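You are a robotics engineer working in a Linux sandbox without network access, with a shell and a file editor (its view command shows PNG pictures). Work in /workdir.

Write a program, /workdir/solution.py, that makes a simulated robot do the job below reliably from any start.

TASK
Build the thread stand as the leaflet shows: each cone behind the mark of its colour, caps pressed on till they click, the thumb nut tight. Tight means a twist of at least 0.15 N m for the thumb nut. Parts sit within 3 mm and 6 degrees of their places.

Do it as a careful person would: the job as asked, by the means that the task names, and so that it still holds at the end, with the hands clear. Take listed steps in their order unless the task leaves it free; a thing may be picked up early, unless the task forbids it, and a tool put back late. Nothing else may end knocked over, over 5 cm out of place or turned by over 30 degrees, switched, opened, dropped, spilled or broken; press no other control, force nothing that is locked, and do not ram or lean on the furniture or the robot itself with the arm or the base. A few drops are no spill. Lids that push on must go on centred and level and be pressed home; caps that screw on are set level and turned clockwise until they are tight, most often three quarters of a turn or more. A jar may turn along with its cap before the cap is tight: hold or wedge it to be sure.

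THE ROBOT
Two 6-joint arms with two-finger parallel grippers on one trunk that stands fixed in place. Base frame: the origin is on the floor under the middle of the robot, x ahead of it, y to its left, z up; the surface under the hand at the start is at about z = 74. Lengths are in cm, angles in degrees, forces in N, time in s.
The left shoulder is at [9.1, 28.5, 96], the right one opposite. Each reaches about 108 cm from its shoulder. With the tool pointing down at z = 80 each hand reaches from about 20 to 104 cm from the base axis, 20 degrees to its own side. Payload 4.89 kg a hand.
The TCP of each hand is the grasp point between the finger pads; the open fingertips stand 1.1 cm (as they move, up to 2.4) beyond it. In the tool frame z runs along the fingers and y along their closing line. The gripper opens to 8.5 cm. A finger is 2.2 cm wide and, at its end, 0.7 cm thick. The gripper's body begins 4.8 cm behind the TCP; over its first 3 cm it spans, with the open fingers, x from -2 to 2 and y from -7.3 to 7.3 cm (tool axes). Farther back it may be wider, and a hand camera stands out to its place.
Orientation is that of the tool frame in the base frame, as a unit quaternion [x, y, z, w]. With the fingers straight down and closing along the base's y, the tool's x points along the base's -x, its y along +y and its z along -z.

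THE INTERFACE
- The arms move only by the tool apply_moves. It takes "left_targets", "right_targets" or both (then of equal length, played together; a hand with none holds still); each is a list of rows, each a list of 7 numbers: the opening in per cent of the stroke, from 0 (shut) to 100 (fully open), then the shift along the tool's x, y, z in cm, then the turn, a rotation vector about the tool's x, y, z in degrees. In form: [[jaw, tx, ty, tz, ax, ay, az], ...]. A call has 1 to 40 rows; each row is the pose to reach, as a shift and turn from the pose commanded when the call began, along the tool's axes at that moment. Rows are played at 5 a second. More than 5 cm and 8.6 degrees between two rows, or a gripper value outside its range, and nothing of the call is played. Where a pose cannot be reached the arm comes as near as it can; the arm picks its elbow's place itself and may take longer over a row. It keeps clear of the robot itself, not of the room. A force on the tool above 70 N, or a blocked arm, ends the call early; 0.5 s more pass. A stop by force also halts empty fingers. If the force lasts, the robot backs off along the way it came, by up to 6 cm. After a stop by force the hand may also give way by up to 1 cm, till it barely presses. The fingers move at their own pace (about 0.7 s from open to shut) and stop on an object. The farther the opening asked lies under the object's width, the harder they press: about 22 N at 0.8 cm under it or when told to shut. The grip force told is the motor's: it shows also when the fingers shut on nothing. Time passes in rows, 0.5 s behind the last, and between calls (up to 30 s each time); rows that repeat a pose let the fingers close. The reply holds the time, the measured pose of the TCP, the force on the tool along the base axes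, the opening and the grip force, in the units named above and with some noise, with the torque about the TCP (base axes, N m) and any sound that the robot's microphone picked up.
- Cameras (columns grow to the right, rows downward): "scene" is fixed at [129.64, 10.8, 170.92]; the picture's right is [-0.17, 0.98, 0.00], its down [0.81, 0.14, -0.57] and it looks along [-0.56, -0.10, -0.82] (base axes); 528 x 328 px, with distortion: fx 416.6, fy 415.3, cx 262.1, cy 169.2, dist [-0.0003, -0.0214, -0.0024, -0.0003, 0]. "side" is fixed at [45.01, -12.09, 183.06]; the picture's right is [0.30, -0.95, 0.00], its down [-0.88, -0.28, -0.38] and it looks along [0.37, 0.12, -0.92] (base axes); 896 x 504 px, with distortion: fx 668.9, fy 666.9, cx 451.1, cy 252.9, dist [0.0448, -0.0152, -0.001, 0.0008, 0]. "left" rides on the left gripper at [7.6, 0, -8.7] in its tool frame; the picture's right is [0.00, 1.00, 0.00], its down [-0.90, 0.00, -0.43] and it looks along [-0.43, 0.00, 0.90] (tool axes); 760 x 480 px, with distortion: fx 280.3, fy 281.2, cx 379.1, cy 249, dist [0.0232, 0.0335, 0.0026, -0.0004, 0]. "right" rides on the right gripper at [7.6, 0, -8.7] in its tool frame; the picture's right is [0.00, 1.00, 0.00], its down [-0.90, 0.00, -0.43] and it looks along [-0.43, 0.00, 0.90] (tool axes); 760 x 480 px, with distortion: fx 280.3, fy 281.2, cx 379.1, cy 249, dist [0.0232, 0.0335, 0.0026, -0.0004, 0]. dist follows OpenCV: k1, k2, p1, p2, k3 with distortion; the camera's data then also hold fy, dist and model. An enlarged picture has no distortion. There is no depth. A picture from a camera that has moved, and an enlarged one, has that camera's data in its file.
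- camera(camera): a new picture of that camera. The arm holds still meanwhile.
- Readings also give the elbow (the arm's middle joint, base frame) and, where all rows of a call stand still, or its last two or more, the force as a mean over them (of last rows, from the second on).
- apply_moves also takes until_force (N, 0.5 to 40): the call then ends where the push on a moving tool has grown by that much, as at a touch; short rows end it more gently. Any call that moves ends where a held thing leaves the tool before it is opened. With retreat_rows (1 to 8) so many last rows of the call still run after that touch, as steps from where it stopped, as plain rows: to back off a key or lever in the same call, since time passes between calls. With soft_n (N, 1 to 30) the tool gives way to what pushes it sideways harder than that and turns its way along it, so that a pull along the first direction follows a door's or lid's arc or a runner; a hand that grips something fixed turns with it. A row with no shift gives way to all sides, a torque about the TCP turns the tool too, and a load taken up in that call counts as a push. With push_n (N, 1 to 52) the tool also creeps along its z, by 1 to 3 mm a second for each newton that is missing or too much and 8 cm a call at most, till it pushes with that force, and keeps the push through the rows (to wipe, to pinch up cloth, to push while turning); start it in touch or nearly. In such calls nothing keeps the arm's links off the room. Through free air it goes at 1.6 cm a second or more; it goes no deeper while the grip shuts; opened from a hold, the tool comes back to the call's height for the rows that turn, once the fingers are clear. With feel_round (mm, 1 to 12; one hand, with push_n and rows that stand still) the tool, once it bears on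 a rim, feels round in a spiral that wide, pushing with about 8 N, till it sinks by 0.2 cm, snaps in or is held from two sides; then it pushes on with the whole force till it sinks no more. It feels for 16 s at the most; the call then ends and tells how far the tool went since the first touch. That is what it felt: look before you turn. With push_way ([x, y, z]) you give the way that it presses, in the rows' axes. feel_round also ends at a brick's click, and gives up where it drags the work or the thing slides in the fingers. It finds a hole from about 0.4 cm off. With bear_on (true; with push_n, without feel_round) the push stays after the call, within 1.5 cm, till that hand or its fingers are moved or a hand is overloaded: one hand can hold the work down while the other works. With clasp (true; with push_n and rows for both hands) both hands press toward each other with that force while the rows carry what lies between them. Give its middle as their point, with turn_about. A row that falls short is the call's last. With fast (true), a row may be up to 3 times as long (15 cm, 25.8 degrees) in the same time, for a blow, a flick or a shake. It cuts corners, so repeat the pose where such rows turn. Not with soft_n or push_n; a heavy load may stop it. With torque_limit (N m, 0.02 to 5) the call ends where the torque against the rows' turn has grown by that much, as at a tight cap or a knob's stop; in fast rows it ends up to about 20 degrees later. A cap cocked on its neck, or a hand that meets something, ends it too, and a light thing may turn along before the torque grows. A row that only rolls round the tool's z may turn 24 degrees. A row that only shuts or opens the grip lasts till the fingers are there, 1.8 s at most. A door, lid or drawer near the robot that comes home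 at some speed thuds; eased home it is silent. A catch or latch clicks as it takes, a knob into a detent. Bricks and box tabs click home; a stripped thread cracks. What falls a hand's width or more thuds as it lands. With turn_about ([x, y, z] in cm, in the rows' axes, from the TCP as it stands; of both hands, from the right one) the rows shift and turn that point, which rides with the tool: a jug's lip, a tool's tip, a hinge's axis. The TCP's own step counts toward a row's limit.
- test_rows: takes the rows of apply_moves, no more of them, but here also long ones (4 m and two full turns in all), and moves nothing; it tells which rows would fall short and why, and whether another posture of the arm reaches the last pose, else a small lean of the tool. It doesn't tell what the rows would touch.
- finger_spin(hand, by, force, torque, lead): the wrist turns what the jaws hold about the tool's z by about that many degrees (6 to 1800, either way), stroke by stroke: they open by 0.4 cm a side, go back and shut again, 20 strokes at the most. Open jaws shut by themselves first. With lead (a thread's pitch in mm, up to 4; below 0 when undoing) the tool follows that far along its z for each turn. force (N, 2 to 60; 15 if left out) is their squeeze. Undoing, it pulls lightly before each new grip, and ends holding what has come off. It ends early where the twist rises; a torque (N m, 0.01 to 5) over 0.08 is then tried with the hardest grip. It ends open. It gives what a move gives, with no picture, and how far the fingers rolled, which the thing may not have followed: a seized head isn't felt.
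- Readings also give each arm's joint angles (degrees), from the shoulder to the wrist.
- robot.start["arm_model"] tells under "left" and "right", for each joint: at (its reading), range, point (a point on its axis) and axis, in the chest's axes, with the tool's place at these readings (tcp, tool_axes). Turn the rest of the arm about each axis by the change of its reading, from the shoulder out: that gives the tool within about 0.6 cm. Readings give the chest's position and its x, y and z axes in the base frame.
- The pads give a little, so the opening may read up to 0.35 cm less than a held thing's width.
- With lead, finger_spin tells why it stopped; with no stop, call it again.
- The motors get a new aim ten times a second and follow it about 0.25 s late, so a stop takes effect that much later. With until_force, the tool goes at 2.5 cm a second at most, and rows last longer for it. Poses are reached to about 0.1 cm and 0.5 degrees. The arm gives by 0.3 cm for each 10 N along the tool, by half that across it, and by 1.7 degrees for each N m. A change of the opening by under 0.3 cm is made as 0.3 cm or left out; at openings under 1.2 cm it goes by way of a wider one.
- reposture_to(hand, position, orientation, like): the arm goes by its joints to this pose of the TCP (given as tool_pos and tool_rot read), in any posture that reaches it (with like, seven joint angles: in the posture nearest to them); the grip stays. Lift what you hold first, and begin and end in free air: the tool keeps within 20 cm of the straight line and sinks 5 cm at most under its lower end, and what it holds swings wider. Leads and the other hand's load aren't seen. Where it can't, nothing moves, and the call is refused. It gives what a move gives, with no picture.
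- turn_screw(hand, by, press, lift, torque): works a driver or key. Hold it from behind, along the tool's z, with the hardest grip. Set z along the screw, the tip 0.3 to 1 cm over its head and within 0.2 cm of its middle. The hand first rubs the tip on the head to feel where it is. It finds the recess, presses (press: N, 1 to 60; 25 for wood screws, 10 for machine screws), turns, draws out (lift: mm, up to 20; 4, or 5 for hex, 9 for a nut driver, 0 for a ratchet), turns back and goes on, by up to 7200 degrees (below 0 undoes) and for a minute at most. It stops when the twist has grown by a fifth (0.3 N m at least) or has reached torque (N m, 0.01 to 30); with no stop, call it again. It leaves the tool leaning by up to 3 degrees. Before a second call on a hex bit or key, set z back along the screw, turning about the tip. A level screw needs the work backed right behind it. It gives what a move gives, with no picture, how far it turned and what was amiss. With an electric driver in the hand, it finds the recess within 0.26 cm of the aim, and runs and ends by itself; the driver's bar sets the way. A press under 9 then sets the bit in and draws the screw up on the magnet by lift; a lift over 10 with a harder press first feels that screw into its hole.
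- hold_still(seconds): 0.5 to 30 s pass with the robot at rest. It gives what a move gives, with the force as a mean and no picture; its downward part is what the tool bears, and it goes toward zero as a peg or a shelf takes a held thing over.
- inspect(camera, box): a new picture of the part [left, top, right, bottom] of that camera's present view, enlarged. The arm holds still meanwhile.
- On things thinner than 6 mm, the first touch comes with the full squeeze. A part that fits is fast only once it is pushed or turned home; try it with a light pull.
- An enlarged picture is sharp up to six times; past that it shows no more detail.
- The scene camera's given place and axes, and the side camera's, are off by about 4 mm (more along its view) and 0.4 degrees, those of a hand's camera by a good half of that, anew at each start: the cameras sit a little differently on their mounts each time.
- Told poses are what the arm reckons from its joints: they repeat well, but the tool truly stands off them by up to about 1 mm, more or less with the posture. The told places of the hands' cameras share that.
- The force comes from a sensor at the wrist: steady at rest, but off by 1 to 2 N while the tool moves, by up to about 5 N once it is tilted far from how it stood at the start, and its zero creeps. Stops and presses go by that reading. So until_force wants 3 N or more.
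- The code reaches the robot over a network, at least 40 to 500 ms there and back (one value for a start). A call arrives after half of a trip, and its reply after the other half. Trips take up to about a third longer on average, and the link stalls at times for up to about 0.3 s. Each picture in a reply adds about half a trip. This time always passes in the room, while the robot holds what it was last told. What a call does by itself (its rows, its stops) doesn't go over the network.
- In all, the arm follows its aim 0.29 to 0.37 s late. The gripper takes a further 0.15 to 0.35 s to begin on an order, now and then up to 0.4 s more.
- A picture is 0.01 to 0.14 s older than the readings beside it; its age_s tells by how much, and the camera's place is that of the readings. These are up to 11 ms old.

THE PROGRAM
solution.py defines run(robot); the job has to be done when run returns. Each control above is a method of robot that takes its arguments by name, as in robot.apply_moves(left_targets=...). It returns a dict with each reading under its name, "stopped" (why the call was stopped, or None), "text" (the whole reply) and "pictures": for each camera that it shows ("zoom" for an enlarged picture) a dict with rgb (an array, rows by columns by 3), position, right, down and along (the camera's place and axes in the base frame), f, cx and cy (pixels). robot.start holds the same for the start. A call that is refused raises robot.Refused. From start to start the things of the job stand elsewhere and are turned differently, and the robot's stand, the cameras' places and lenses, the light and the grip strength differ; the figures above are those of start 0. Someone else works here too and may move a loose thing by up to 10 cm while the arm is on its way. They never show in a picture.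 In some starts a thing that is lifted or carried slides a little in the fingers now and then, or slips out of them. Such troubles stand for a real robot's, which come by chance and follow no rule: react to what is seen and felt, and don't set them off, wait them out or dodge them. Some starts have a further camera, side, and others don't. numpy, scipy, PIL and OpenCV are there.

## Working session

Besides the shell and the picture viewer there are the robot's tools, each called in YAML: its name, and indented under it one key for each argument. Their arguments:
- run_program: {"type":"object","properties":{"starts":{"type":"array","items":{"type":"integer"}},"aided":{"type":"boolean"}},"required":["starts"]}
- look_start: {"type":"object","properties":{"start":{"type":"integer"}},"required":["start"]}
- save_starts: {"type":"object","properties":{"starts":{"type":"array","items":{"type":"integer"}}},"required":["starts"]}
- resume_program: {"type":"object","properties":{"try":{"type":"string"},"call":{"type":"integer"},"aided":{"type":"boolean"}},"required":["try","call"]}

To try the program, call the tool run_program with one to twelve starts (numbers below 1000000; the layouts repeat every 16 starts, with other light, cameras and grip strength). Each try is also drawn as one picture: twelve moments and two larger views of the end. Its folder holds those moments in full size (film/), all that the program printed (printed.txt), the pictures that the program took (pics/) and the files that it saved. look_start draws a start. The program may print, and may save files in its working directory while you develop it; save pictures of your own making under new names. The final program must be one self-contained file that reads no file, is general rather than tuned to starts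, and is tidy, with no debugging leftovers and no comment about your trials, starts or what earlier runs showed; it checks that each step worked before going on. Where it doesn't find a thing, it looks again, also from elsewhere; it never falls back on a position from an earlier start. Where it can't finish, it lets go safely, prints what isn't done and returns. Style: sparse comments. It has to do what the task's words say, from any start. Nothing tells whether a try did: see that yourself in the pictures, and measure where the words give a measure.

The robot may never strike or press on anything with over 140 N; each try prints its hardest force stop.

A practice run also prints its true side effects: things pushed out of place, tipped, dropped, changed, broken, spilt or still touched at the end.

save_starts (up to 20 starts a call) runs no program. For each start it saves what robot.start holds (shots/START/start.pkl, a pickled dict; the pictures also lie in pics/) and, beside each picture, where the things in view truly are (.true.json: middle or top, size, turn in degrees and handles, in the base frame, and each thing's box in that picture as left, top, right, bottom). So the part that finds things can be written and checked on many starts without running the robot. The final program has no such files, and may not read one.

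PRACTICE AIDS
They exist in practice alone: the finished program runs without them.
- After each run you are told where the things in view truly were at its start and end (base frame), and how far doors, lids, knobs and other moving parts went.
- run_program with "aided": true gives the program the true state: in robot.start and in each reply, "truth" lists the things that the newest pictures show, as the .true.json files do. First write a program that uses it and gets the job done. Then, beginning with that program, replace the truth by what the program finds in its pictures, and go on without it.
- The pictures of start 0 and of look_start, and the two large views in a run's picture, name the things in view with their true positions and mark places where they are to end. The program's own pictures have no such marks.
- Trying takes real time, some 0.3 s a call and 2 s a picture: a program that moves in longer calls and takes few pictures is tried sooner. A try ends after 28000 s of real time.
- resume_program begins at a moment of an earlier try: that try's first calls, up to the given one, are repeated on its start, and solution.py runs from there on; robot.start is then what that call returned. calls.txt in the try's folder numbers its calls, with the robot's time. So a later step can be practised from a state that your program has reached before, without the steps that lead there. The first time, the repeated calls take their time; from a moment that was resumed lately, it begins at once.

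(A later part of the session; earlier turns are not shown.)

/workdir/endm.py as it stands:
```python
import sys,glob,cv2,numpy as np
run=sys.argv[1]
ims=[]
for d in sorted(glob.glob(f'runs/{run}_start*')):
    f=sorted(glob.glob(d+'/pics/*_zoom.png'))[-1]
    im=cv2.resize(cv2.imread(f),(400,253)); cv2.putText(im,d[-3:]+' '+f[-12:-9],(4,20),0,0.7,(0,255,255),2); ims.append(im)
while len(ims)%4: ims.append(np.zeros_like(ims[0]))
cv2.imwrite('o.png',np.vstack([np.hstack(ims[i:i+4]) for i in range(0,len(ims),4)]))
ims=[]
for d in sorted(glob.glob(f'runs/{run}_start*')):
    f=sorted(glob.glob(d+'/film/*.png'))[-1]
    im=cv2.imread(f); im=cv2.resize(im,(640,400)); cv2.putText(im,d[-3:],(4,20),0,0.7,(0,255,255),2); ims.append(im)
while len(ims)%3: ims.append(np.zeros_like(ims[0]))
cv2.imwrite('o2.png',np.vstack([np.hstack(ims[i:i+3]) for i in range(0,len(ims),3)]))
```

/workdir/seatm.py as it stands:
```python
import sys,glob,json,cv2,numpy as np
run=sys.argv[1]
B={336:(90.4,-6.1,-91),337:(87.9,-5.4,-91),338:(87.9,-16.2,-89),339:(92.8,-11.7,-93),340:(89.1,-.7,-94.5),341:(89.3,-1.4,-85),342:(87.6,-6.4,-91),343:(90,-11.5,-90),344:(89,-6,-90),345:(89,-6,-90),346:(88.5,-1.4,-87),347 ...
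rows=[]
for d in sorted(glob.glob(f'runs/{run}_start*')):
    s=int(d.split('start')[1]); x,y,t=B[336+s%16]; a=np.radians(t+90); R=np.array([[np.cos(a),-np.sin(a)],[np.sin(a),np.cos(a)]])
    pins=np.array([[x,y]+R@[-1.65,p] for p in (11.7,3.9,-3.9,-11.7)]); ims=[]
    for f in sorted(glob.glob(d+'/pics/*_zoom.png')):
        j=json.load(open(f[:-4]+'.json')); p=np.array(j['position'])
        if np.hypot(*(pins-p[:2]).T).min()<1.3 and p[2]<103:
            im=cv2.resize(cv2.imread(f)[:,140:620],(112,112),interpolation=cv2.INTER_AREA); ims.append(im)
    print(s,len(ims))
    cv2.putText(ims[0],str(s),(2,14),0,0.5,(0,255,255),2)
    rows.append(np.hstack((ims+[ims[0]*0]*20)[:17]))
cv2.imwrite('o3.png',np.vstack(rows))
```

run_program:
  starts: [360,361,362,363,364,365,366,367,368,369,370,371]

```text
start 360: the program ran to its end; ended at 1084 s after 571 calls; force stops 0; side effects: none; picture: runs/042_start360/film.png
truly, at the start (base frame, cm): thread stand base middle [89.0, -6.0, 79.1], turned -90.0 degrees; cone cup middle [70.4, 18.3, 75.1], turned -82.0 degrees; cone holder middle [69.2, 26.1, 75.9], turned -82.0 degrees; yellow overlocker cone middle [90.6, -28.6, 77.9], turned -90.0 degrees; cone cup middle [78.7, 27.5, 75.1], turned -82.0 degrees; cone holder middle [79.9, 19.7, 75.9], turned -82.0 degrees; red overlocker cone middle [89.4, 21.1, 77.9], turned -82.0 degrees; cone cup middle [71.4, -28.6, 75.1], turned -90.0 degrees; cone holder middle [81.0, -28.6, 75.9], turned -90.0 degrees; green overlocker cone middle [90.6, -44.4, 77.9], turned -90.0 degrees; cone cup middle [81.0, -36.5, 75.1], turned -90.0 degrees; cone holder middle [71.4, -36.5, 75.9], turned -90.0 degrees; blue overlocker cone middle [87.1, 36.7, 77.9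], turned -82.0 degrees; square mast middle [66.2, -4.9, 75.0], turned 39.0 degrees; thread guide middle [71.8, -5.1, 75.1], turned 90.0 degrees; cone cap middle [77.6, 35.4, 75.4], turned -82.0 degrees
truly, at the end (base frame, cm): thread stand base middle [89.1, -6.0, 79.1], turned -90.0 degrees; cone cup middle [87.4, -2.1, 76.2], turned -77.0 degrees; cone holder middle [87.3, 5.7, 77.4], turned -94.0 degrees; yellow overlocker cone middle [87.3, 5.7, 79.4], turned -66.0 degrees; cone cup middle [87.3, 5.7, 76.2], turned -94.0 degrees; cone holder middle [87.4, -2.1, 77.4], turned -94.0 degrees; red overlocker cone middle [87.5, -2.2, 79.4], turned -89.0 degrees; cone cup middle [87.4, -9.9, 76.2], turned -77.0 degrees; cone holder middle [87.4, -9.9, 77.4], turned -77.0 degrees; green overlocker cone middle [87.4, -9.8, 79.4], turned -66.0 degrees; cone cup middle [87.4, -17.7, 76.2], turned -78.0 degrees; cone holder middle [87.4, -17.7, 77.4], turned -78.0 degrees; blue overlocker cone middle [87.4, -17.7, 79.4], turned -118.0 degrees; square mast middle [93.2, -6.0, 85.3], turned 1.0 degrees; thread guide middle [89.9, -6.0, 93.1], turned -91.0 degrees; cone cap middle [87.3, 5.7, 83.9], turned -103.0 degrees
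The thread stand is built.

start 361: the program ran to its end; ended at 1079 s after 561 calls; force stops 0; side effects: none; picture: runs/042_start361/film.png
truly, at the start (base frame, cm): thread stand base middle [89.0, -6.0, 79.1], turned -90.0 degrees; cone cup middle [68.8, 16.2, 75.1], turned -89.0 degrees; cone holder middle [68.7, 24.1, 75.9], turned -89.0 degrees; yellow overlocker cone middle [88.7, -30.6, 77.9], turned -89.0 degrees; cone cup middle [78.3, 24.2, 75.1], turned -89.0 degrees; cone holder middle [78.4, 16.3, 75.9], turned -89.0 degrees; red overlocker cone middle [88.0, 16.5, 77.9], turned -89.0 degrees; cone cup middle [69.5, -31.0, 75.1], turned -89.0 degrees; cone holder middle [79.1, -30.8, 75.9], turned -89.0 degrees; green overlocker cone middle [89.0, -46.3, 77.9], turned -89.0 degrees; cone cup middle [79.2, -38.7, 75.1], turned -89.0 degrees; cone holder middle [69.6, -38.9, 75.9], turned -89.0 degrees; blue overlocker cone middle [87.8, 32.3, 77.9], turned -89.0 degrees; square mast middle [66.0, -7.9, 75.0], turned 43.0 degrees; thread guide middle [71.7, -7.6, 75.1], turned 95.0 degrees; cone cap middle [78.2, 32.1, 75.4], turned -89.0 degrees
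truly, at the end (base frame, cm): thread stand base middle [89.0, -6.0, 79.1], turned -90.0 degrees; cone cup middle [87.3, -2.1, 76.2], turned -85.0 degrees; cone holder middle [87.3, 5.6, 77.4], turned -101.0 degrees; yellow overlocker cone middle [87.3, 5.7, 79.4], turned -64.0 degrees; cone cup middle [87.3, 5.7, 76.2], turned -101.0 degrees; cone holder middle [87.3, -2.1, 77.4], turned -98.0 degrees; red overlocker cone middle [87.3, -2.1, 79.4], turned -101.0 degrees; cone cup middle [87.3, -10.0, 76.2], turned -73.0 degrees; cone holder middle [87.3, -10.0, 77.4], turned -77.0 degrees; green overlocker cone middle [87.3, -10.0, 79.4], turned -61.0 degrees; cone cup middle [87.3, -17.7, 76.2], turned -41.0 degrees; cone holder middle [87.3, -17.8, 77.4], turned -74.0 degrees; blue overlocker cone middle [87.3, -17.8, 79.4], turned -122.0 degrees; square mast middle [93.1, -6.0, 85.3], turned 0.0 degrees; thread guide middle [89.8, -6.0, 93.1], turned -91.0 degrees; cone cap middle [87.3, 5.7, 83.9], turned -106.0 degrees
The thread stand is built.

start 362: the program ran to its end; ended at 1147 s after 574 calls; force stops 0; side effects: none; picture: runs/042_start362/film.png
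truly, at the start (base frame, cm): thread stand base middle [88.5, -1.3, 79.1], turned -87.0 degrees; cone cup middle [71.6, 22.3, 75.1], turned -84.0 degrees; cone holder middle [70.8, 30.2, 75.9], turned -84.0 degrees; yellow overlocker cone middle [89.2, -28.2, 77.9], turned -90.0 degrees; cone cup middle [80.3, 31.2, 75.1], turned -84.0 degrees; cone holder middle [81.1, 23.3, 75.9], turned -84.0 degrees; red overlocker cone middle [90.7, 24.3, 77.9], turned -84.0 degrees; cone cup middle [70.0, -28.1, 75.1], turned -90.0 degrees; cone holder middle [79.6, -28.1, 75.9], turned -90.0 degrees; green overlocker cone middle [89.1, -44.0, 77.9], turned -90.0 degrees; cone cup middle [79.6, -36.0, 75.1], turned -90.0 degrees; cone holder middle [70.0, -36.0, 75.9], turned -90.0 degrees; blue overlocker cone middle [89.1, 40.0, 77.9], turned -84.0 degrees; square mast middle [66.6, -3.8, 75.0], turned 37.0 degrees; thread guide middle [72.2, -4.1, 75.1], turned 88.0 degrees; cone cap middle [79.5, 39.0, 75.4], turned -84.0 degrees
truly, at the end (base frame, cm): thread stand base middle [88.5, -1.3, 79.1], turned -87.0 degrees; cone cup middle [86.6, 2.5, 76.2], turned -81.0 degrees; cone holder middle [86.2, 10.2, 77.4], turned -88.0 degrees; yellow overlocker cone middle [86.2, 10.3, 79.4], turned -64.0 degrees; cone cup middle [86.3, 10.3, 76.2], turned -97.0 degrees; cone holder middle [86.6, 2.5, 77.4], turned -101.0 degrees; red overlocker cone middle [86.6, 2.5, 79.4], turned -96.0 degrees; cone cup middle [87.0, -5.3, 76.2], turned -78.0 degrees; cone holder middle [87.0, -5.3, 77.4], turned -78.0 degrees; green overlocker cone middle [87.0, -5.3, 79.4], turned -62.0 degrees; cone cup middle [87.5, -13.1, 76.2], turned -74.0 degrees; cone holder middle [87.4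, -13.1, 77.4], turned -74.0 degrees; blue overlocker cone middle [87.3, -13.1, 79.4], turned -120.0 degrees; square mast middle [92.6, -1.2, 85.3], turned 3.0 degrees; thread guide middle [89.2, -1.3, 93.1], turned -88.0 degrees; cone cap middle [86.2, 10.3, 83.9], turned -104.0 degrees
The thread stand is built.

start 363: the program ran to its end; ended at 1260 s after 560 calls; force stops 0; side effects: none; picture: runs/042_start363/film.png
truly, at the start (base frame, cm): thread stand base middle [88.8, -6.6, 79.1], turned -90.0 degrees; cone cup middle [69.2, 19.3, 75.1], turned -89.0 degrees; cone holder middle [69.1, 27.2, 75.9], turned -89.0 degrees; yellow overlocker cone middle [87.4, -31.2, 77.9], turned -83.0 degrees; cone cup middle [78.7, 27.3, 75.1], turned -89.0 degrees; cone holder middle [78.8, 19.4, 75.9], turned -89.0 degrees; red overlocker cone middle [88.4, 19.6, 77.9], turned -89.0 degrees; cone cup middle [68.3, -33.5, 75.1], turned -83.0 degrees; cone holder middle [77.8, -32.3, 75.9], turned -83.0 degrees; green overlocker cone middle [89.2, -46.9, 77.9], turned -83.0 degrees; cone cup middle [78.8, -40.2, 75.1], turned -83.0 degrees; cone holder middle [69.2, -41.3, 75.9], turned -83.0 degrees; blue overlocker cone middle [88.2, 35.4, 77.9], turned -89.0 degrees; square mast middle [66.6, -3.6, 75.0], turned 40.0 degrees; thread guide middle [72.3, -3.6, 75.1], turned 92.0 degrees; cone cap middle [78.6, 35.2, 75.4], turned -89.0 degrees
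truly, at the end (base frame, cm): thread stand base middle [88.8, -6.6, 79.1], turned -90.0 degrees; cone cup middle [87.1, 5.2, 76.2], turned -94.0 degrees; cone holder middle [87.1, 5.2, 77.4], turned -105.0 degrees; yellow overlocker cone middle [87.0, 5.2, 79.4], turned -59.0 degrees; cone cup middle [87.1, -10.5, 76.2], turned -105.0 degrees; cone holder middle [87.1, -2.7, 77.4], turned -104.0 degrees; red overlocker cone middle [87.1, -2.6, 79.4], turned -101.0 degrees; cone cup middle [87.1, -2.6, 76.2], turned -60.0 degrees; cone holder middle [87.0, -10.4, 77.4], turned -70.0 degrees; green overlocker cone middle [87.0, -10.4, 79.4], turned -55.0 degrees; cone cup middle [87.1, -18.3, 76.2], turned -39.0 degrees; cone holder middle [87.1, -18.3, 77.4], turned -67.0 degrees; blue overlocker cone middle [87.1, -18.4, 79.4], turned -125.0 degrees; square mast middle [92.9, -6.6, 85.3], turned 0.0 degrees; thread guide middle [89.5, -6.6, 93.1], turned -91.0 degrees; cone cap middle [87.1, 5.1, 83.9], turned -109.0 degrees
The thread stand is built.

start 364: the program ran to its end; ended at 1323 s after 649 calls; force stops 0; side effects: none; picture: runs/042_start364/film.png
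truly, at the start (base frame, cm): thread stand base middle [92.8, -5.6, 79.1], turned -89.0 degrees; cone cup middle [75.1, 18.5, 75.1], turned -93.0 degrees; cone holder middle [75.5, 26.4, 75.9], turned -93.0 degrees; yellow overlocker cone middle [94.2, -32.8, 77.9], turned -85.0 degrees; cone cup middle [85.1, 25.9, 75.1], turned -93.0 degrees; cone holder middle [84.7, 18.0, 75.9], turned -93.0 degrees; red overlocker cone middle [94.3, 17.6, 77.9], turned -93.0 degrees; cone cup middle [75.1, -34.4, 75.1], turned -85.0 degrees; cone holder middle [84.6, -33.6, 75.9], turned -85.0 degrees; green overlocker cone middle [95.5, -48.5, 77.9], turned -85.0 degrees; cone cup middle [85.3, -41.5, 75.1], turned -85.0 degrees; cone holder middle [75.7, -42.3, 75.9], turned -85.0 degrees; blue overlocker cone middle [95.0, 33.4, 77.9], turned -93.0 degrees; square mast middle [71.9, -7.9, 75.0], turned 41.0 degrees; thread guide middle [77.5, -7.8, 75.1], turned 93.0 degrees; cone cap middle [85.5, 33.8, 75.4], turned -93.0 degrees
truly, at the end (base frame, cm): thread stand base middle [92.8, -5.6, 79.1], turned -89.0 degrees; cone cup middle [91.1, -1.7, 76.2], turned -94.0 degrees; cone holder middle [91.0, 6.2, 77.4], turned -104.0 degrees; yellow overlocker cone middle [91.0, 6.2, 79.4], turned -23.0 degrees; cone cup middle [91.0, 6.1, 76.2], turned -102.0 degrees; cone holder middle [91.1, -1.7, 77.4], turned -105.0 degrees; red overlocker cone middle [91.1, -1.7, 79.4], turned -101.0 degrees; cone cup middle [91.2, -9.5, 76.2], turned -65.0 degrees; cone holder middle [91.2, -9.5, 77.4], turned -73.0 degrees; green overlocker cone middle [91.2, -9.4, 79.4], turned -57.0 degrees; cone cup middle [91.3, -17.3, 76.2], turned -42.0 degrees; cone holder middle [91.3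, -17.3, 77.4], turned -72.0 degrees; blue overlocker cone middle [91.3, -17.3, 79.4], turned -124.0 degrees; square mast middle [97.0, -5.5, 85.3], turned 1.0 degrees; thread guide middle [93.6, -5.5, 93.1], turned -91.0 degrees; cone cap middle [91.0, 6.1, 83.9], turned -112.0 degrees
Trying again: the right arm was stopped: stopped in row 8 (right hand): the held thing left the tool; the commanded pose is now the measured one.
Trying again: the right arm was stopped: stopped in row 6 (right hand): the held thing left the tool; the commanded pose is now the measured one.
The thread stand is built.

start 365: the program ran to its end; ended at 1172 s after 545 calls; force stops 0; side effects: none; picture: runs/042_start365/film.png
truly, at the start (base frame, cm): thread stand base middle [87.5, 4.0, 79.1], turned -90.0 degrees; cone cup middle [68.8, 28.9, 75.1], turned -91.0 degrees; cone holder middle [69.0, 36.8, 75.9], turned -91.0 degrees; yellow overlocker cone middle [89.3, -23.1, 77.9], turned -94.0 degrees; cone cup middle [78.6, 36.6, 75.1], turned -91.0 degrees; cone holder middle [78.4, 28.7, 75.9], turned -91.0 degrees; red overlocker cone middle [88.0, 28.5, 77.9], turned -91.0 degrees; cone cup middle [70.2, -21.7, 75.1], turned -94.0 degrees; cone holder middle [79.7, -22.4, 75.9], turned -94.0 degrees; green overlocker cone middle [88.1, -38.9, 77.9], turned -94.0 degrees; cone cup middle [79.2, -30.3, 75.1], turned -94.0 degrees; cone holder middle [69.6, -29.6, 75.9], turned -94.0 degrees; blue overlocker cone middle [88.4, 44.3, 77.9], turned -91.0 degrees; square mast middle [67.0, 1.7, 75.0], turned 38.0 degrees; thread guide middle [72.6, 1.5, 75.1], turned 89.0 degrees; cone cap middle [78.8, 44.5, 75.4], turned -91.0 degrees
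truly, at the end (base frame, cm): thread stand base middle [87.5, 4.0, 79.1], turned -90.0 degrees; cone cup middle [85.9, 7.9, 76.2], turned -96.0 degrees; cone holder middle [85.8, 15.6, 77.4], turned -107.0 degrees; yellow overlocker cone middle [85.9, 15.6, 79.4], turned -70.0 degrees; cone cup middle [85.9, 15.7, 76.2], turned -103.0 degrees; cone holder middle [85.9, 7.9, 77.4], turned -107.0 degrees; red overlocker cone middle [85.9, 7.9, 79.4], turned -107.0 degrees; cone cup middle [85.9, 0.1, 76.2], turned -82.0 degrees; cone holder middle [85.9, 0.1, 77.4], turned -82.0 degrees; green overlocker cone middle [85.9, 0.1, 79.4], turned -70.0 degrees; cone cup middle [85.9, -7.7, 76.2], turned -78.0 degrees; cone holder middle [85.9, -7.7, 77.4], turned -77.0 degrees; blue overlocker cone middle [85.9, -7.8, 79.4], turned -123.0 degrees; square mast middle [91.7, 4.0, 85.3], turned 0.0 degrees; thread guide middle [88.3, 4.1, 93.1], turned -92.0 degrees; cone cap middle [85.8, 15.7, 83.9], turned -112.0 degrees
The thread stand is built.

start 366: the program ran to its end; ended at 1194 s after 553 calls; force stops 0; side effects: none; picture: runs/042_start366/film.png
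truly, at the start (base frame, cm): thread stand base middle [89.0, -6.0, 79.1], turned -90.0 degrees; cone cup middle [69.9, 20.9, 75.1], turned -95.0 degrees; cone holder middle [70.6, 28.8, 75.9], turned -95.0 degrees; yellow overlocker cone middle [87.9, -30.3, 77.9], turned -86.0 degrees; cone cup middle [80.1, 28.0, 75.1], turned -95.0 degrees; cone holder middle [79.4, 20.1, 75.9], turned -95.0 degrees; red overlocker cone middle [89.0, 19.3, 77.9], turned -95.0 degrees; cone cup middle [68.7, -31.7, 75.1], turned -86.0 degrees; cone holder middle [78.3, -31.0, 75.9], turned -86.0 degrees; green overlocker cone middle [89.1, -46.0, 77.9], turned -86.0 degrees; cone cup middle [78.9, -38.9, 75.1], turned -86.0 degrees; cone holder middle [69.3, -39.6, 75.9], turned -86.0 degrees; blue overlocker cone middle [90.4, 35.0, 77.9], turned -95.0 degrees; square mast middle [66.6, -5.5, 75.0], turned 44.0 degrees; thread guide middle [72.3, -5.2, 75.1], turned 95.0 degrees; cone cap middle [80.8, 35.9, 75.4], turned -95.0 degrees
truly, at the end (base frame, cm): thread stand base middle [89.1, -6.1, 79.1], turned -90.0 degrees; cone cup middle [87.4, -2.2, 76.2], turned -95.0 degrees; cone holder middle [87.4, 5.6, 77.4], turned -101.0 degrees; yellow overlocker cone middle [87.4, 5.6, 79.4], turned -62.0 degrees; cone cup middle [87.4, 5.7, 76.2], turned -103.0 degrees; cone holder middle [87.4, -2.2, 77.4], turned -108.0 degrees; red overlocker cone middle [87.4, -2.2, 79.4], turned -103.0 degrees; cone cup middle [87.4, -9.9, 76.2], turned -70.0 degrees; cone holder middle [87.4, -9.9, 77.4], turned -69.0 degrees; green overlocker cone middle [87.4, -9.9, 79.4], turned -57.0 degrees; cone cup middle [87.4, -17.8, 76.2], turned -42.0 degrees; cone holder middle [87.4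, -17.8, 77.4], turned -71.0 degrees; blue overlocker cone middle [87.3, -17.8, 79.4], turned -128.0 degrees; square mast middle [93.2, -6.1, 85.3], turned 0.0 degrees; thread guide middle [89.8, -6.0, 93.1], turned -91.0 degrees; cone cap middle [87.4, 5.6, 83.9], turned -114.0 degrees
The thread stand is built.

start 367: the program ran to its end; ended at 1301 s after 596 calls; force stops 0; side effects: none; picture: runs/042_start367/film.png
truly, at the start (base frame, cm): thread stand base middle [87.8, -1.1, 79.1], turned -91.0 degrees; cone cup middle [69.9, 25.2, 75.1], turned -89.0 degrees; cone holder middle [69.8, 33.1, 75.9], turned -89.0 degrees; yellow overlocker cone middle [89.7, -23.8, 77.9], turned -86.0 degrees; cone cup middle [79.4, 33.2, 75.1], turned -89.0 degrees; cone holder middle [79.5, 25.3, 75.9], turned -89.0 degrees; red overlocker cone middle [89.1, 25.5, 77.9], turned -89.0 degrees; cone cup middle [70.6, -25.0, 75.1], turned -86.0 degrees; cone holder middle [80.2, -24.4, 75.9], turned -86.0 degrees; green overlocker cone middle [90.8, -39.5, 77.9], turned -86.0 degrees; cone cup middle [80.7, -32.3, 75.1], turned -86.0 degrees; cone holder middle [71.1, -32.9, 75.9], turned -86.0 degrees; blue overlocker cone middle [88.9, 41.3, 77.9], turned -89.0 degrees; square mast middle [65.8, 1.2, 75.0], turned 41.0 degrees; thread guide middle [71.4, 1.3, 75.1], turned 93.0 degrees; cone cap middle [79.3, 41.1, 75.4], turned -89.0 degrees
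truly, at the end (base frame, cm): thread stand base middle [87.8, -1.1, 79.1], turned -91.0 degrees; cone cup middle [86.2, 2.8, 76.2], turned -98.0 degrees; cone holder middle [86.3, 10.7, 77.4], turned -100.0 degrees; yellow overlocker cone middle [86.3, 10.7, 79.4], turned -62.0 degrees; cone cup middle [86.4, 10.7, 76.2], turned -122.0 degrees; cone holder middle [86.2, 2.8, 77.4], turned -106.0 degrees; red overlocker cone middle [86.3, 2.9, 79.4], turned -101.0 degrees; cone cup middle [86.1, -4.9, 76.2], turned -74.0 degrees; cone holder middle [86.1, -4.9, 77.4], turned -74.0 degrees; green overlocker cone middle [86.1, -4.9, 79.4], turned -62.0 degrees; cone cup middle [86.0, -12.7, 76.2], turned -79.0 degrees; cone holder middle [86.0, -12.8, 77.4], turned -74.0 degrees; blue overlocker cone middle [86.1, -12.8, 79.4], turned -125.0 degrees; square mast middle [92.0, -1.2, 85.3], turned -1.0 degrees; thread guide middle [88.6, -1.2, 93.1], turned -93.0 degrees; cone cap middle [86.3, 10.6, 83.9], turned -108.0 degrees
The thread stand is built.

start 368: the program ran to its end; ended at 1131 s after 549 calls; force stops 0; side effects: none; picture: runs/042_start368/film.png
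truly, at the start (base frame, cm): thread stand base middle [90.4, -6.1, 79.1], turned -91.0 degrees; cone cup middle [71.2, 19.0, 75.1], turned -82.0 degrees; cone holder middle [70.2, 26.8, 75.9], turned -82.0 degrees; yellow overlocker cone middle [89.3, -32.5, 77.9], turned -93.0 degrees; cone cup middle [79.7, 28.0, 75.1], turned -82.0 degrees; cone holder middle [80.7, 20.2, 75.9], turned -82.0 degrees; red overlocker cone middle [90.2, 21.5, 77.9], turned -82.0 degrees; cone cup middle [70.1, -31.4, 75.1], turned -93.0 degrees; cone holder middle [79.7, -32.0, 75.9], turned -93.0 degrees; green overlocker cone middle [88.3, -48.3, 77.9], turned -93.0 degrees; cone cup middle [79.2, -39.8, 75.1], turned -93.0 degrees; cone holder middle [69.6, -39.3, 75.9], turned -93.0 degrees; blue overlocker cone middle [88.2, 37.1, 77.9], turned -82.0 degrees; square mast middle [66.0, -7.1, 75.0], turned 44.0 degrees; thread guide middle [71.7, -6.8, 75.1], turned 95.0 degrees; cone cap middle [78.6, 35.9, 75.4], turned -82.0 degrees
truly, at the end (base frame, cm): thread stand base middle [90.5, -6.1, 79.1], turned -90.0 degrees; cone cup middle [88.8, -2.3, 76.2], turned -78.0 degrees; cone holder middle [88.9, 5.5, 77.4], turned -95.0 degrees; yellow overlocker cone middle [88.9, 5.6, 79.4], turned -71.0 degrees; cone cup middle [88.9, 5.6, 76.2], turned -95.0 degrees; cone holder middle [88.8, -2.2, 77.4], turned -94.0 degrees; red overlocker cone middle [88.8, -2.2, 79.4], turned -94.0 degrees; cone cup middle [88.8, -10.0, 76.2], turned -77.0 degrees; cone holder middle [88.8, -10.0, 77.4], turned -81.0 degrees; green overlocker cone middle [88.8, -10.0, 79.4], turned -65.0 degrees; cone cup middle [88.7, -17.9, 76.2], turned -77.0 degrees; cone holder middle [88.7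, -17.8, 77.4], turned -78.0 degrees; blue overlocker cone middle [88.7, -17.8, 79.4], turned -119.0 degrees; square mast middle [94.6, -6.2, 85.3], turned 1.0 degrees; thread guide middle [91.3, -6.2, 93.2], turned -91.0 degrees; cone cap middle [88.8, 5.6, 83.9], turned -103.0 degrees
The thread stand is built.

start 369: the program ran to its end; ended at 1262 s after 646 calls; force stops 0; side effects: none; picture: runs/042_start369/film.png
truly, at the start (base frame, cm): thread stand base middle [87.8, -5.4, 79.1], turned -91.0 degrees; cone cup middle [71.4, 16.6, 75.1], turned -90.0 degrees; cone holder middle [71.4, 24.5, 75.9], turned -90.0 degrees; yellow overlocker cone middle [88.9, -29.2, 77.9], turned -92.0 degrees; cone cup middle [81.0, 24.5, 75.1], turned -90.0 degrees; cone holder middle [81.0, 16.6, 75.9], turned -90.0 degrees; red overlocker cone middle [90.6, 16.6, 77.9], turned -90.0 degrees; cone cup middle [69.7, -28.6, 75.1], turned -92.0 degrees; cone holder middle [79.3, -28.9, 75.9], turned -92.0 degrees; green overlocker cone middle [88.4, -45.0, 77.9], turned -92.0 degrees; cone cup middle [79.1, -36.8, 75.1], turned -92.0 degrees; cone holder middle [69.5, -36.5, 75.9], turned -92.0 degrees; blue overlocker cone middle [90.6, 32.4, 77.9], turned -90.0 degrees; square mast middle [67.9, -5.9, 75.0], turned 38.0 degrees; thread guide middle [73.5, -6.0, 75.1], turned 90.0 degrees; cone cap middle [81.0, 32.4, 75.4], turned -90.0 degrees
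truly, at the end (base frame, cm): thread stand base middle [87.8, -5.4, 79.1], turned -91.0 degrees; cone cup middle [86.2, -1.5, 76.2], turned -86.0 degrees; cone holder middle [86.3, 6.3, 77.4], turned -102.0 degrees; yellow overlocker cone middle [86.3, 6.3, 79.4], turned -68.0 degrees; cone cup middle [86.3, 6.3, 76.2], turned -104.0 degrees; cone holder middle [86.1, -1.5, 77.4], turned -98.0 degrees; red overlocker cone middle [86.1, -1.6, 79.4], turned -103.0 degrees; cone cup middle [86.1, -9.3, 76.2], turned -80.0 degrees; cone holder middle [86.1, -9.3, 77.4], turned -76.0 degrees; green overlocker cone middle [86.1, -9.3, 79.4], turned -68.0 degrees; cone cup middle [86.0, -17.1, 76.2], turned -80.0 degrees; cone holder middle [86.0, -17.1, 77.4], turned -79.0 degrees; blue overlocker cone middle [86.0, -17.1, 79.4], turned -125.0 degrees; square mast middle [92.0, -5.5, 85.3], turned -1.0 degrees; thread guide middle [88.6, -5.4, 93.1], turned -92.0 degrees; cone cap middle [86.3, 6.3, 83.9], turned -106.0 degrees
Trying again: the right arm was stopped: stopped in row 7 (right hand): the held thing left the tool; the commanded pose is now the measured one.
Trying again: the left arm was stopped: stopped in row 6 (left hand): the held thing left the tool; the commanded pose is now the measured one.
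Trying again: the left arm was stopped: stopped in row 13 (left hand): the held thing left the tool; the commanded pose is now the measured one.
The thread stand is built.

start 370: the program ran to its end; ended at 1107 s after 534 calls; force stops 0; side effects: none; picture: runs/042_start370/film.png
truly, at the start (base frame, cm): thread stand base middle [87.8, -16.2, 79.1], turned -89.0 degrees; cone cup middle [70.0, 7.9, 75.1], turned -87.0 degrees; cone holder middle [69.6, 15.8, 75.9], turned -87.0 degrees; yellow overlocker cone middle [89.8, -42.3, 77.9], turned -99.0 degrees; cone cup middle [79.2, 16.3, 75.1], turned -87.0 degrees; cone holder middle [79.6, 8.4, 75.9], turned -87.0 degrees; red overlocker cone middle [89.2, 8.9, 77.9], turned -87.0 degrees; cone cup middle [70.8, -39.3, 75.1], turned -99.0 degrees; cone holder middle [80.3, -40.8, 75.9], turned -99.0 degrees; green overlocker cone middle [87.3, -57.9, 77.9], turned -99.0 degrees; cone cup middle [79.1, -48.6, 75.1], turned -99.0 degrees; cone holder middle [69.6, -47.1, 75.9], turned -99.0 degrees; blue overlocker cone middle [88.4, 24.6, 77.9], turned -87.0 degrees; square mast middle [66.8, -15.5, 75.0], turned 41.0 degrees; thread guide middle [72.5, -15.5, 75.1], turned 92.0 degrees; cone cap middle [78.8, 24.2, 75.4], turned -87.0 degrees
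truly, at the end (base frame, cm): thread stand base middle [87.9, -16.3, 79.1], turned -89.0 degrees; cone cup middle [86.1, -12.4, 76.2], turned -75.0 degrees; cone holder middle [86.0, -4.6, 77.4], turned -99.0 degrees; yellow overlocker cone middle [85.9, -4.6, 79.4], turned -75.0 degrees; cone cup middle [86.0, -4.6, 76.2], turned -99.0 degrees; cone holder middle [86.1, -12.4, 77.4], turned -99.0 degrees; red overlocker cone middle [86.1, -12.4, 79.4], turned -87.0 degrees; cone cup middle [86.3, -20.2, 76.2], turned -83.0 degrees; cone holder middle [86.3, -20.2, 77.4], turned -82.0 degrees; green overlocker cone middle [86.3, -20.2, 79.4], turned -67.0 degrees; cone cup middle [86.5, -28.0, 76.2], turned -83.0 degrees; cone holder middle [86.4, -28.0, 77.4], turned -82.0 degrees; blue overlocker cone middle [86.4, -28.0, 79.4], turned -123.0 degrees; square mast middle [92.0, -16.2, 85.3], turned 1.0 degrees; thread guide middle [88.6, -16.1, 93.1], turned -90.0 degrees; cone cap middle [85.9, -4.6, 83.9], turned -114.0 degrees
The thread stand is built.

start 371: the program ran to its end; ended at 1299 s after 597 calls; force stops 0; side effects: none; picture: runs/042_start371/film.png
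truly, at the start (base frame, cm): thread stand base middle [92.8, -11.7, 79.1], turned -93.0 degrees; cone cup middle [74.5, 15.5, 75.1], turned -92.0 degrees; cone holder middle [74.8, 23.4, 75.9], turned -92.0 degrees; yellow overlocker cone middle [95.5, -36.9, 77.9], turned -88.0 degrees; cone cup middle [84.4, 23.1, 75.1], turned -92.0 degrees; cone holder middle [84.1, 15.2, 75.9], turned -92.0 degrees; red overlocker cone middle [93.7, 15.0, 77.9], turned -92.0 degrees; cone cup middle [76.3, -37.5, 75.1], turned -88.0 degrees; cone holder middle [85.9, -37.2, 75.9], turned -88.0 degrees; green overlocker cone middle [95.9, -52.7, 77.9], turned -88.0 degrees; cone cup middle [86.1, -45.1, 75.1], turned -88.0 degrees; cone holder middle [76.5, -45.4, 75.9], turned -88.0 degrees; blue overlocker cone middle [94.2, 30.8, 77.9], turned -92.0 degrees; square mast middle [71.1, -13.4, 75.0], turned 37.0 degrees; thread guide middle [76.7, -13.7, 75.1], turned 89.0 degrees; cone cap middle [84.6, 31.0, 75.4], turned -92.0 degrees
truly, at the end (base frame, cm): thread stand base middle [92.9, -11.7, 79.1], turned -93.0 degrees; cone cup middle [91.0, -15.6, 76.2], turned 152.0 degrees; cone holder middle [91.7, 0.0, 77.4], turned -107.0 degrees; yellow overlocker cone middle [91.7, 0.0, 79.4], turned -64.0 degrees; cone cup middle [91.7, 0.0, 76.2], turned -104.0 degrees; cone holder middle [91.4, -7.7, 77.4], turned -104.0 degrees; red overlocker cone middle [91.4, -7.7, 79.4], turned -104.0 degrees; cone cup middle [91.4, -7.8, 76.2], turned -69.0 degrees; cone holder middle [91.0, -15.5, 77.4], turned -80.0 degrees; green overlocker cone middle [91.1, -15.5, 79.4], turned -61.0 degrees; cone cup middle [90.7, -23.3, 76.2], turned -45.0 degrees; cone holder middle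 [90.7, -23.3, 77.4], turned -74.0 degrees; blue overlocker cone middle [90.7, -23.4, 79.4], turned -127.0 degrees; square mast middle [97.0, -11.9, 85.3], turned -3.0 degrees; thread guide middle [93.6, -11.7, 93.1], turned -94.0 degrees; cone cap middle [91.7, 0.1, 83.9], turned -112.0 degrees
The thread stand is built.
```

```bash
cd /workdir; python3 seatm.py 042; python3 endm.py 042; cmp solution.py final_candidate_4.py && cmp solution.py runs/042_start371/solution.py && echo "solution.py is the build that was run"; grep -n -E 'open\(|pickle|truth|note\(|checkpoint|start [0-9]' solution.py
```

```text
360 16
361 16
362 16
363 16
364 16
365 16
366 16
367 16
368 16
369 16
370 16
371 16
solution.py is the build that was run
```

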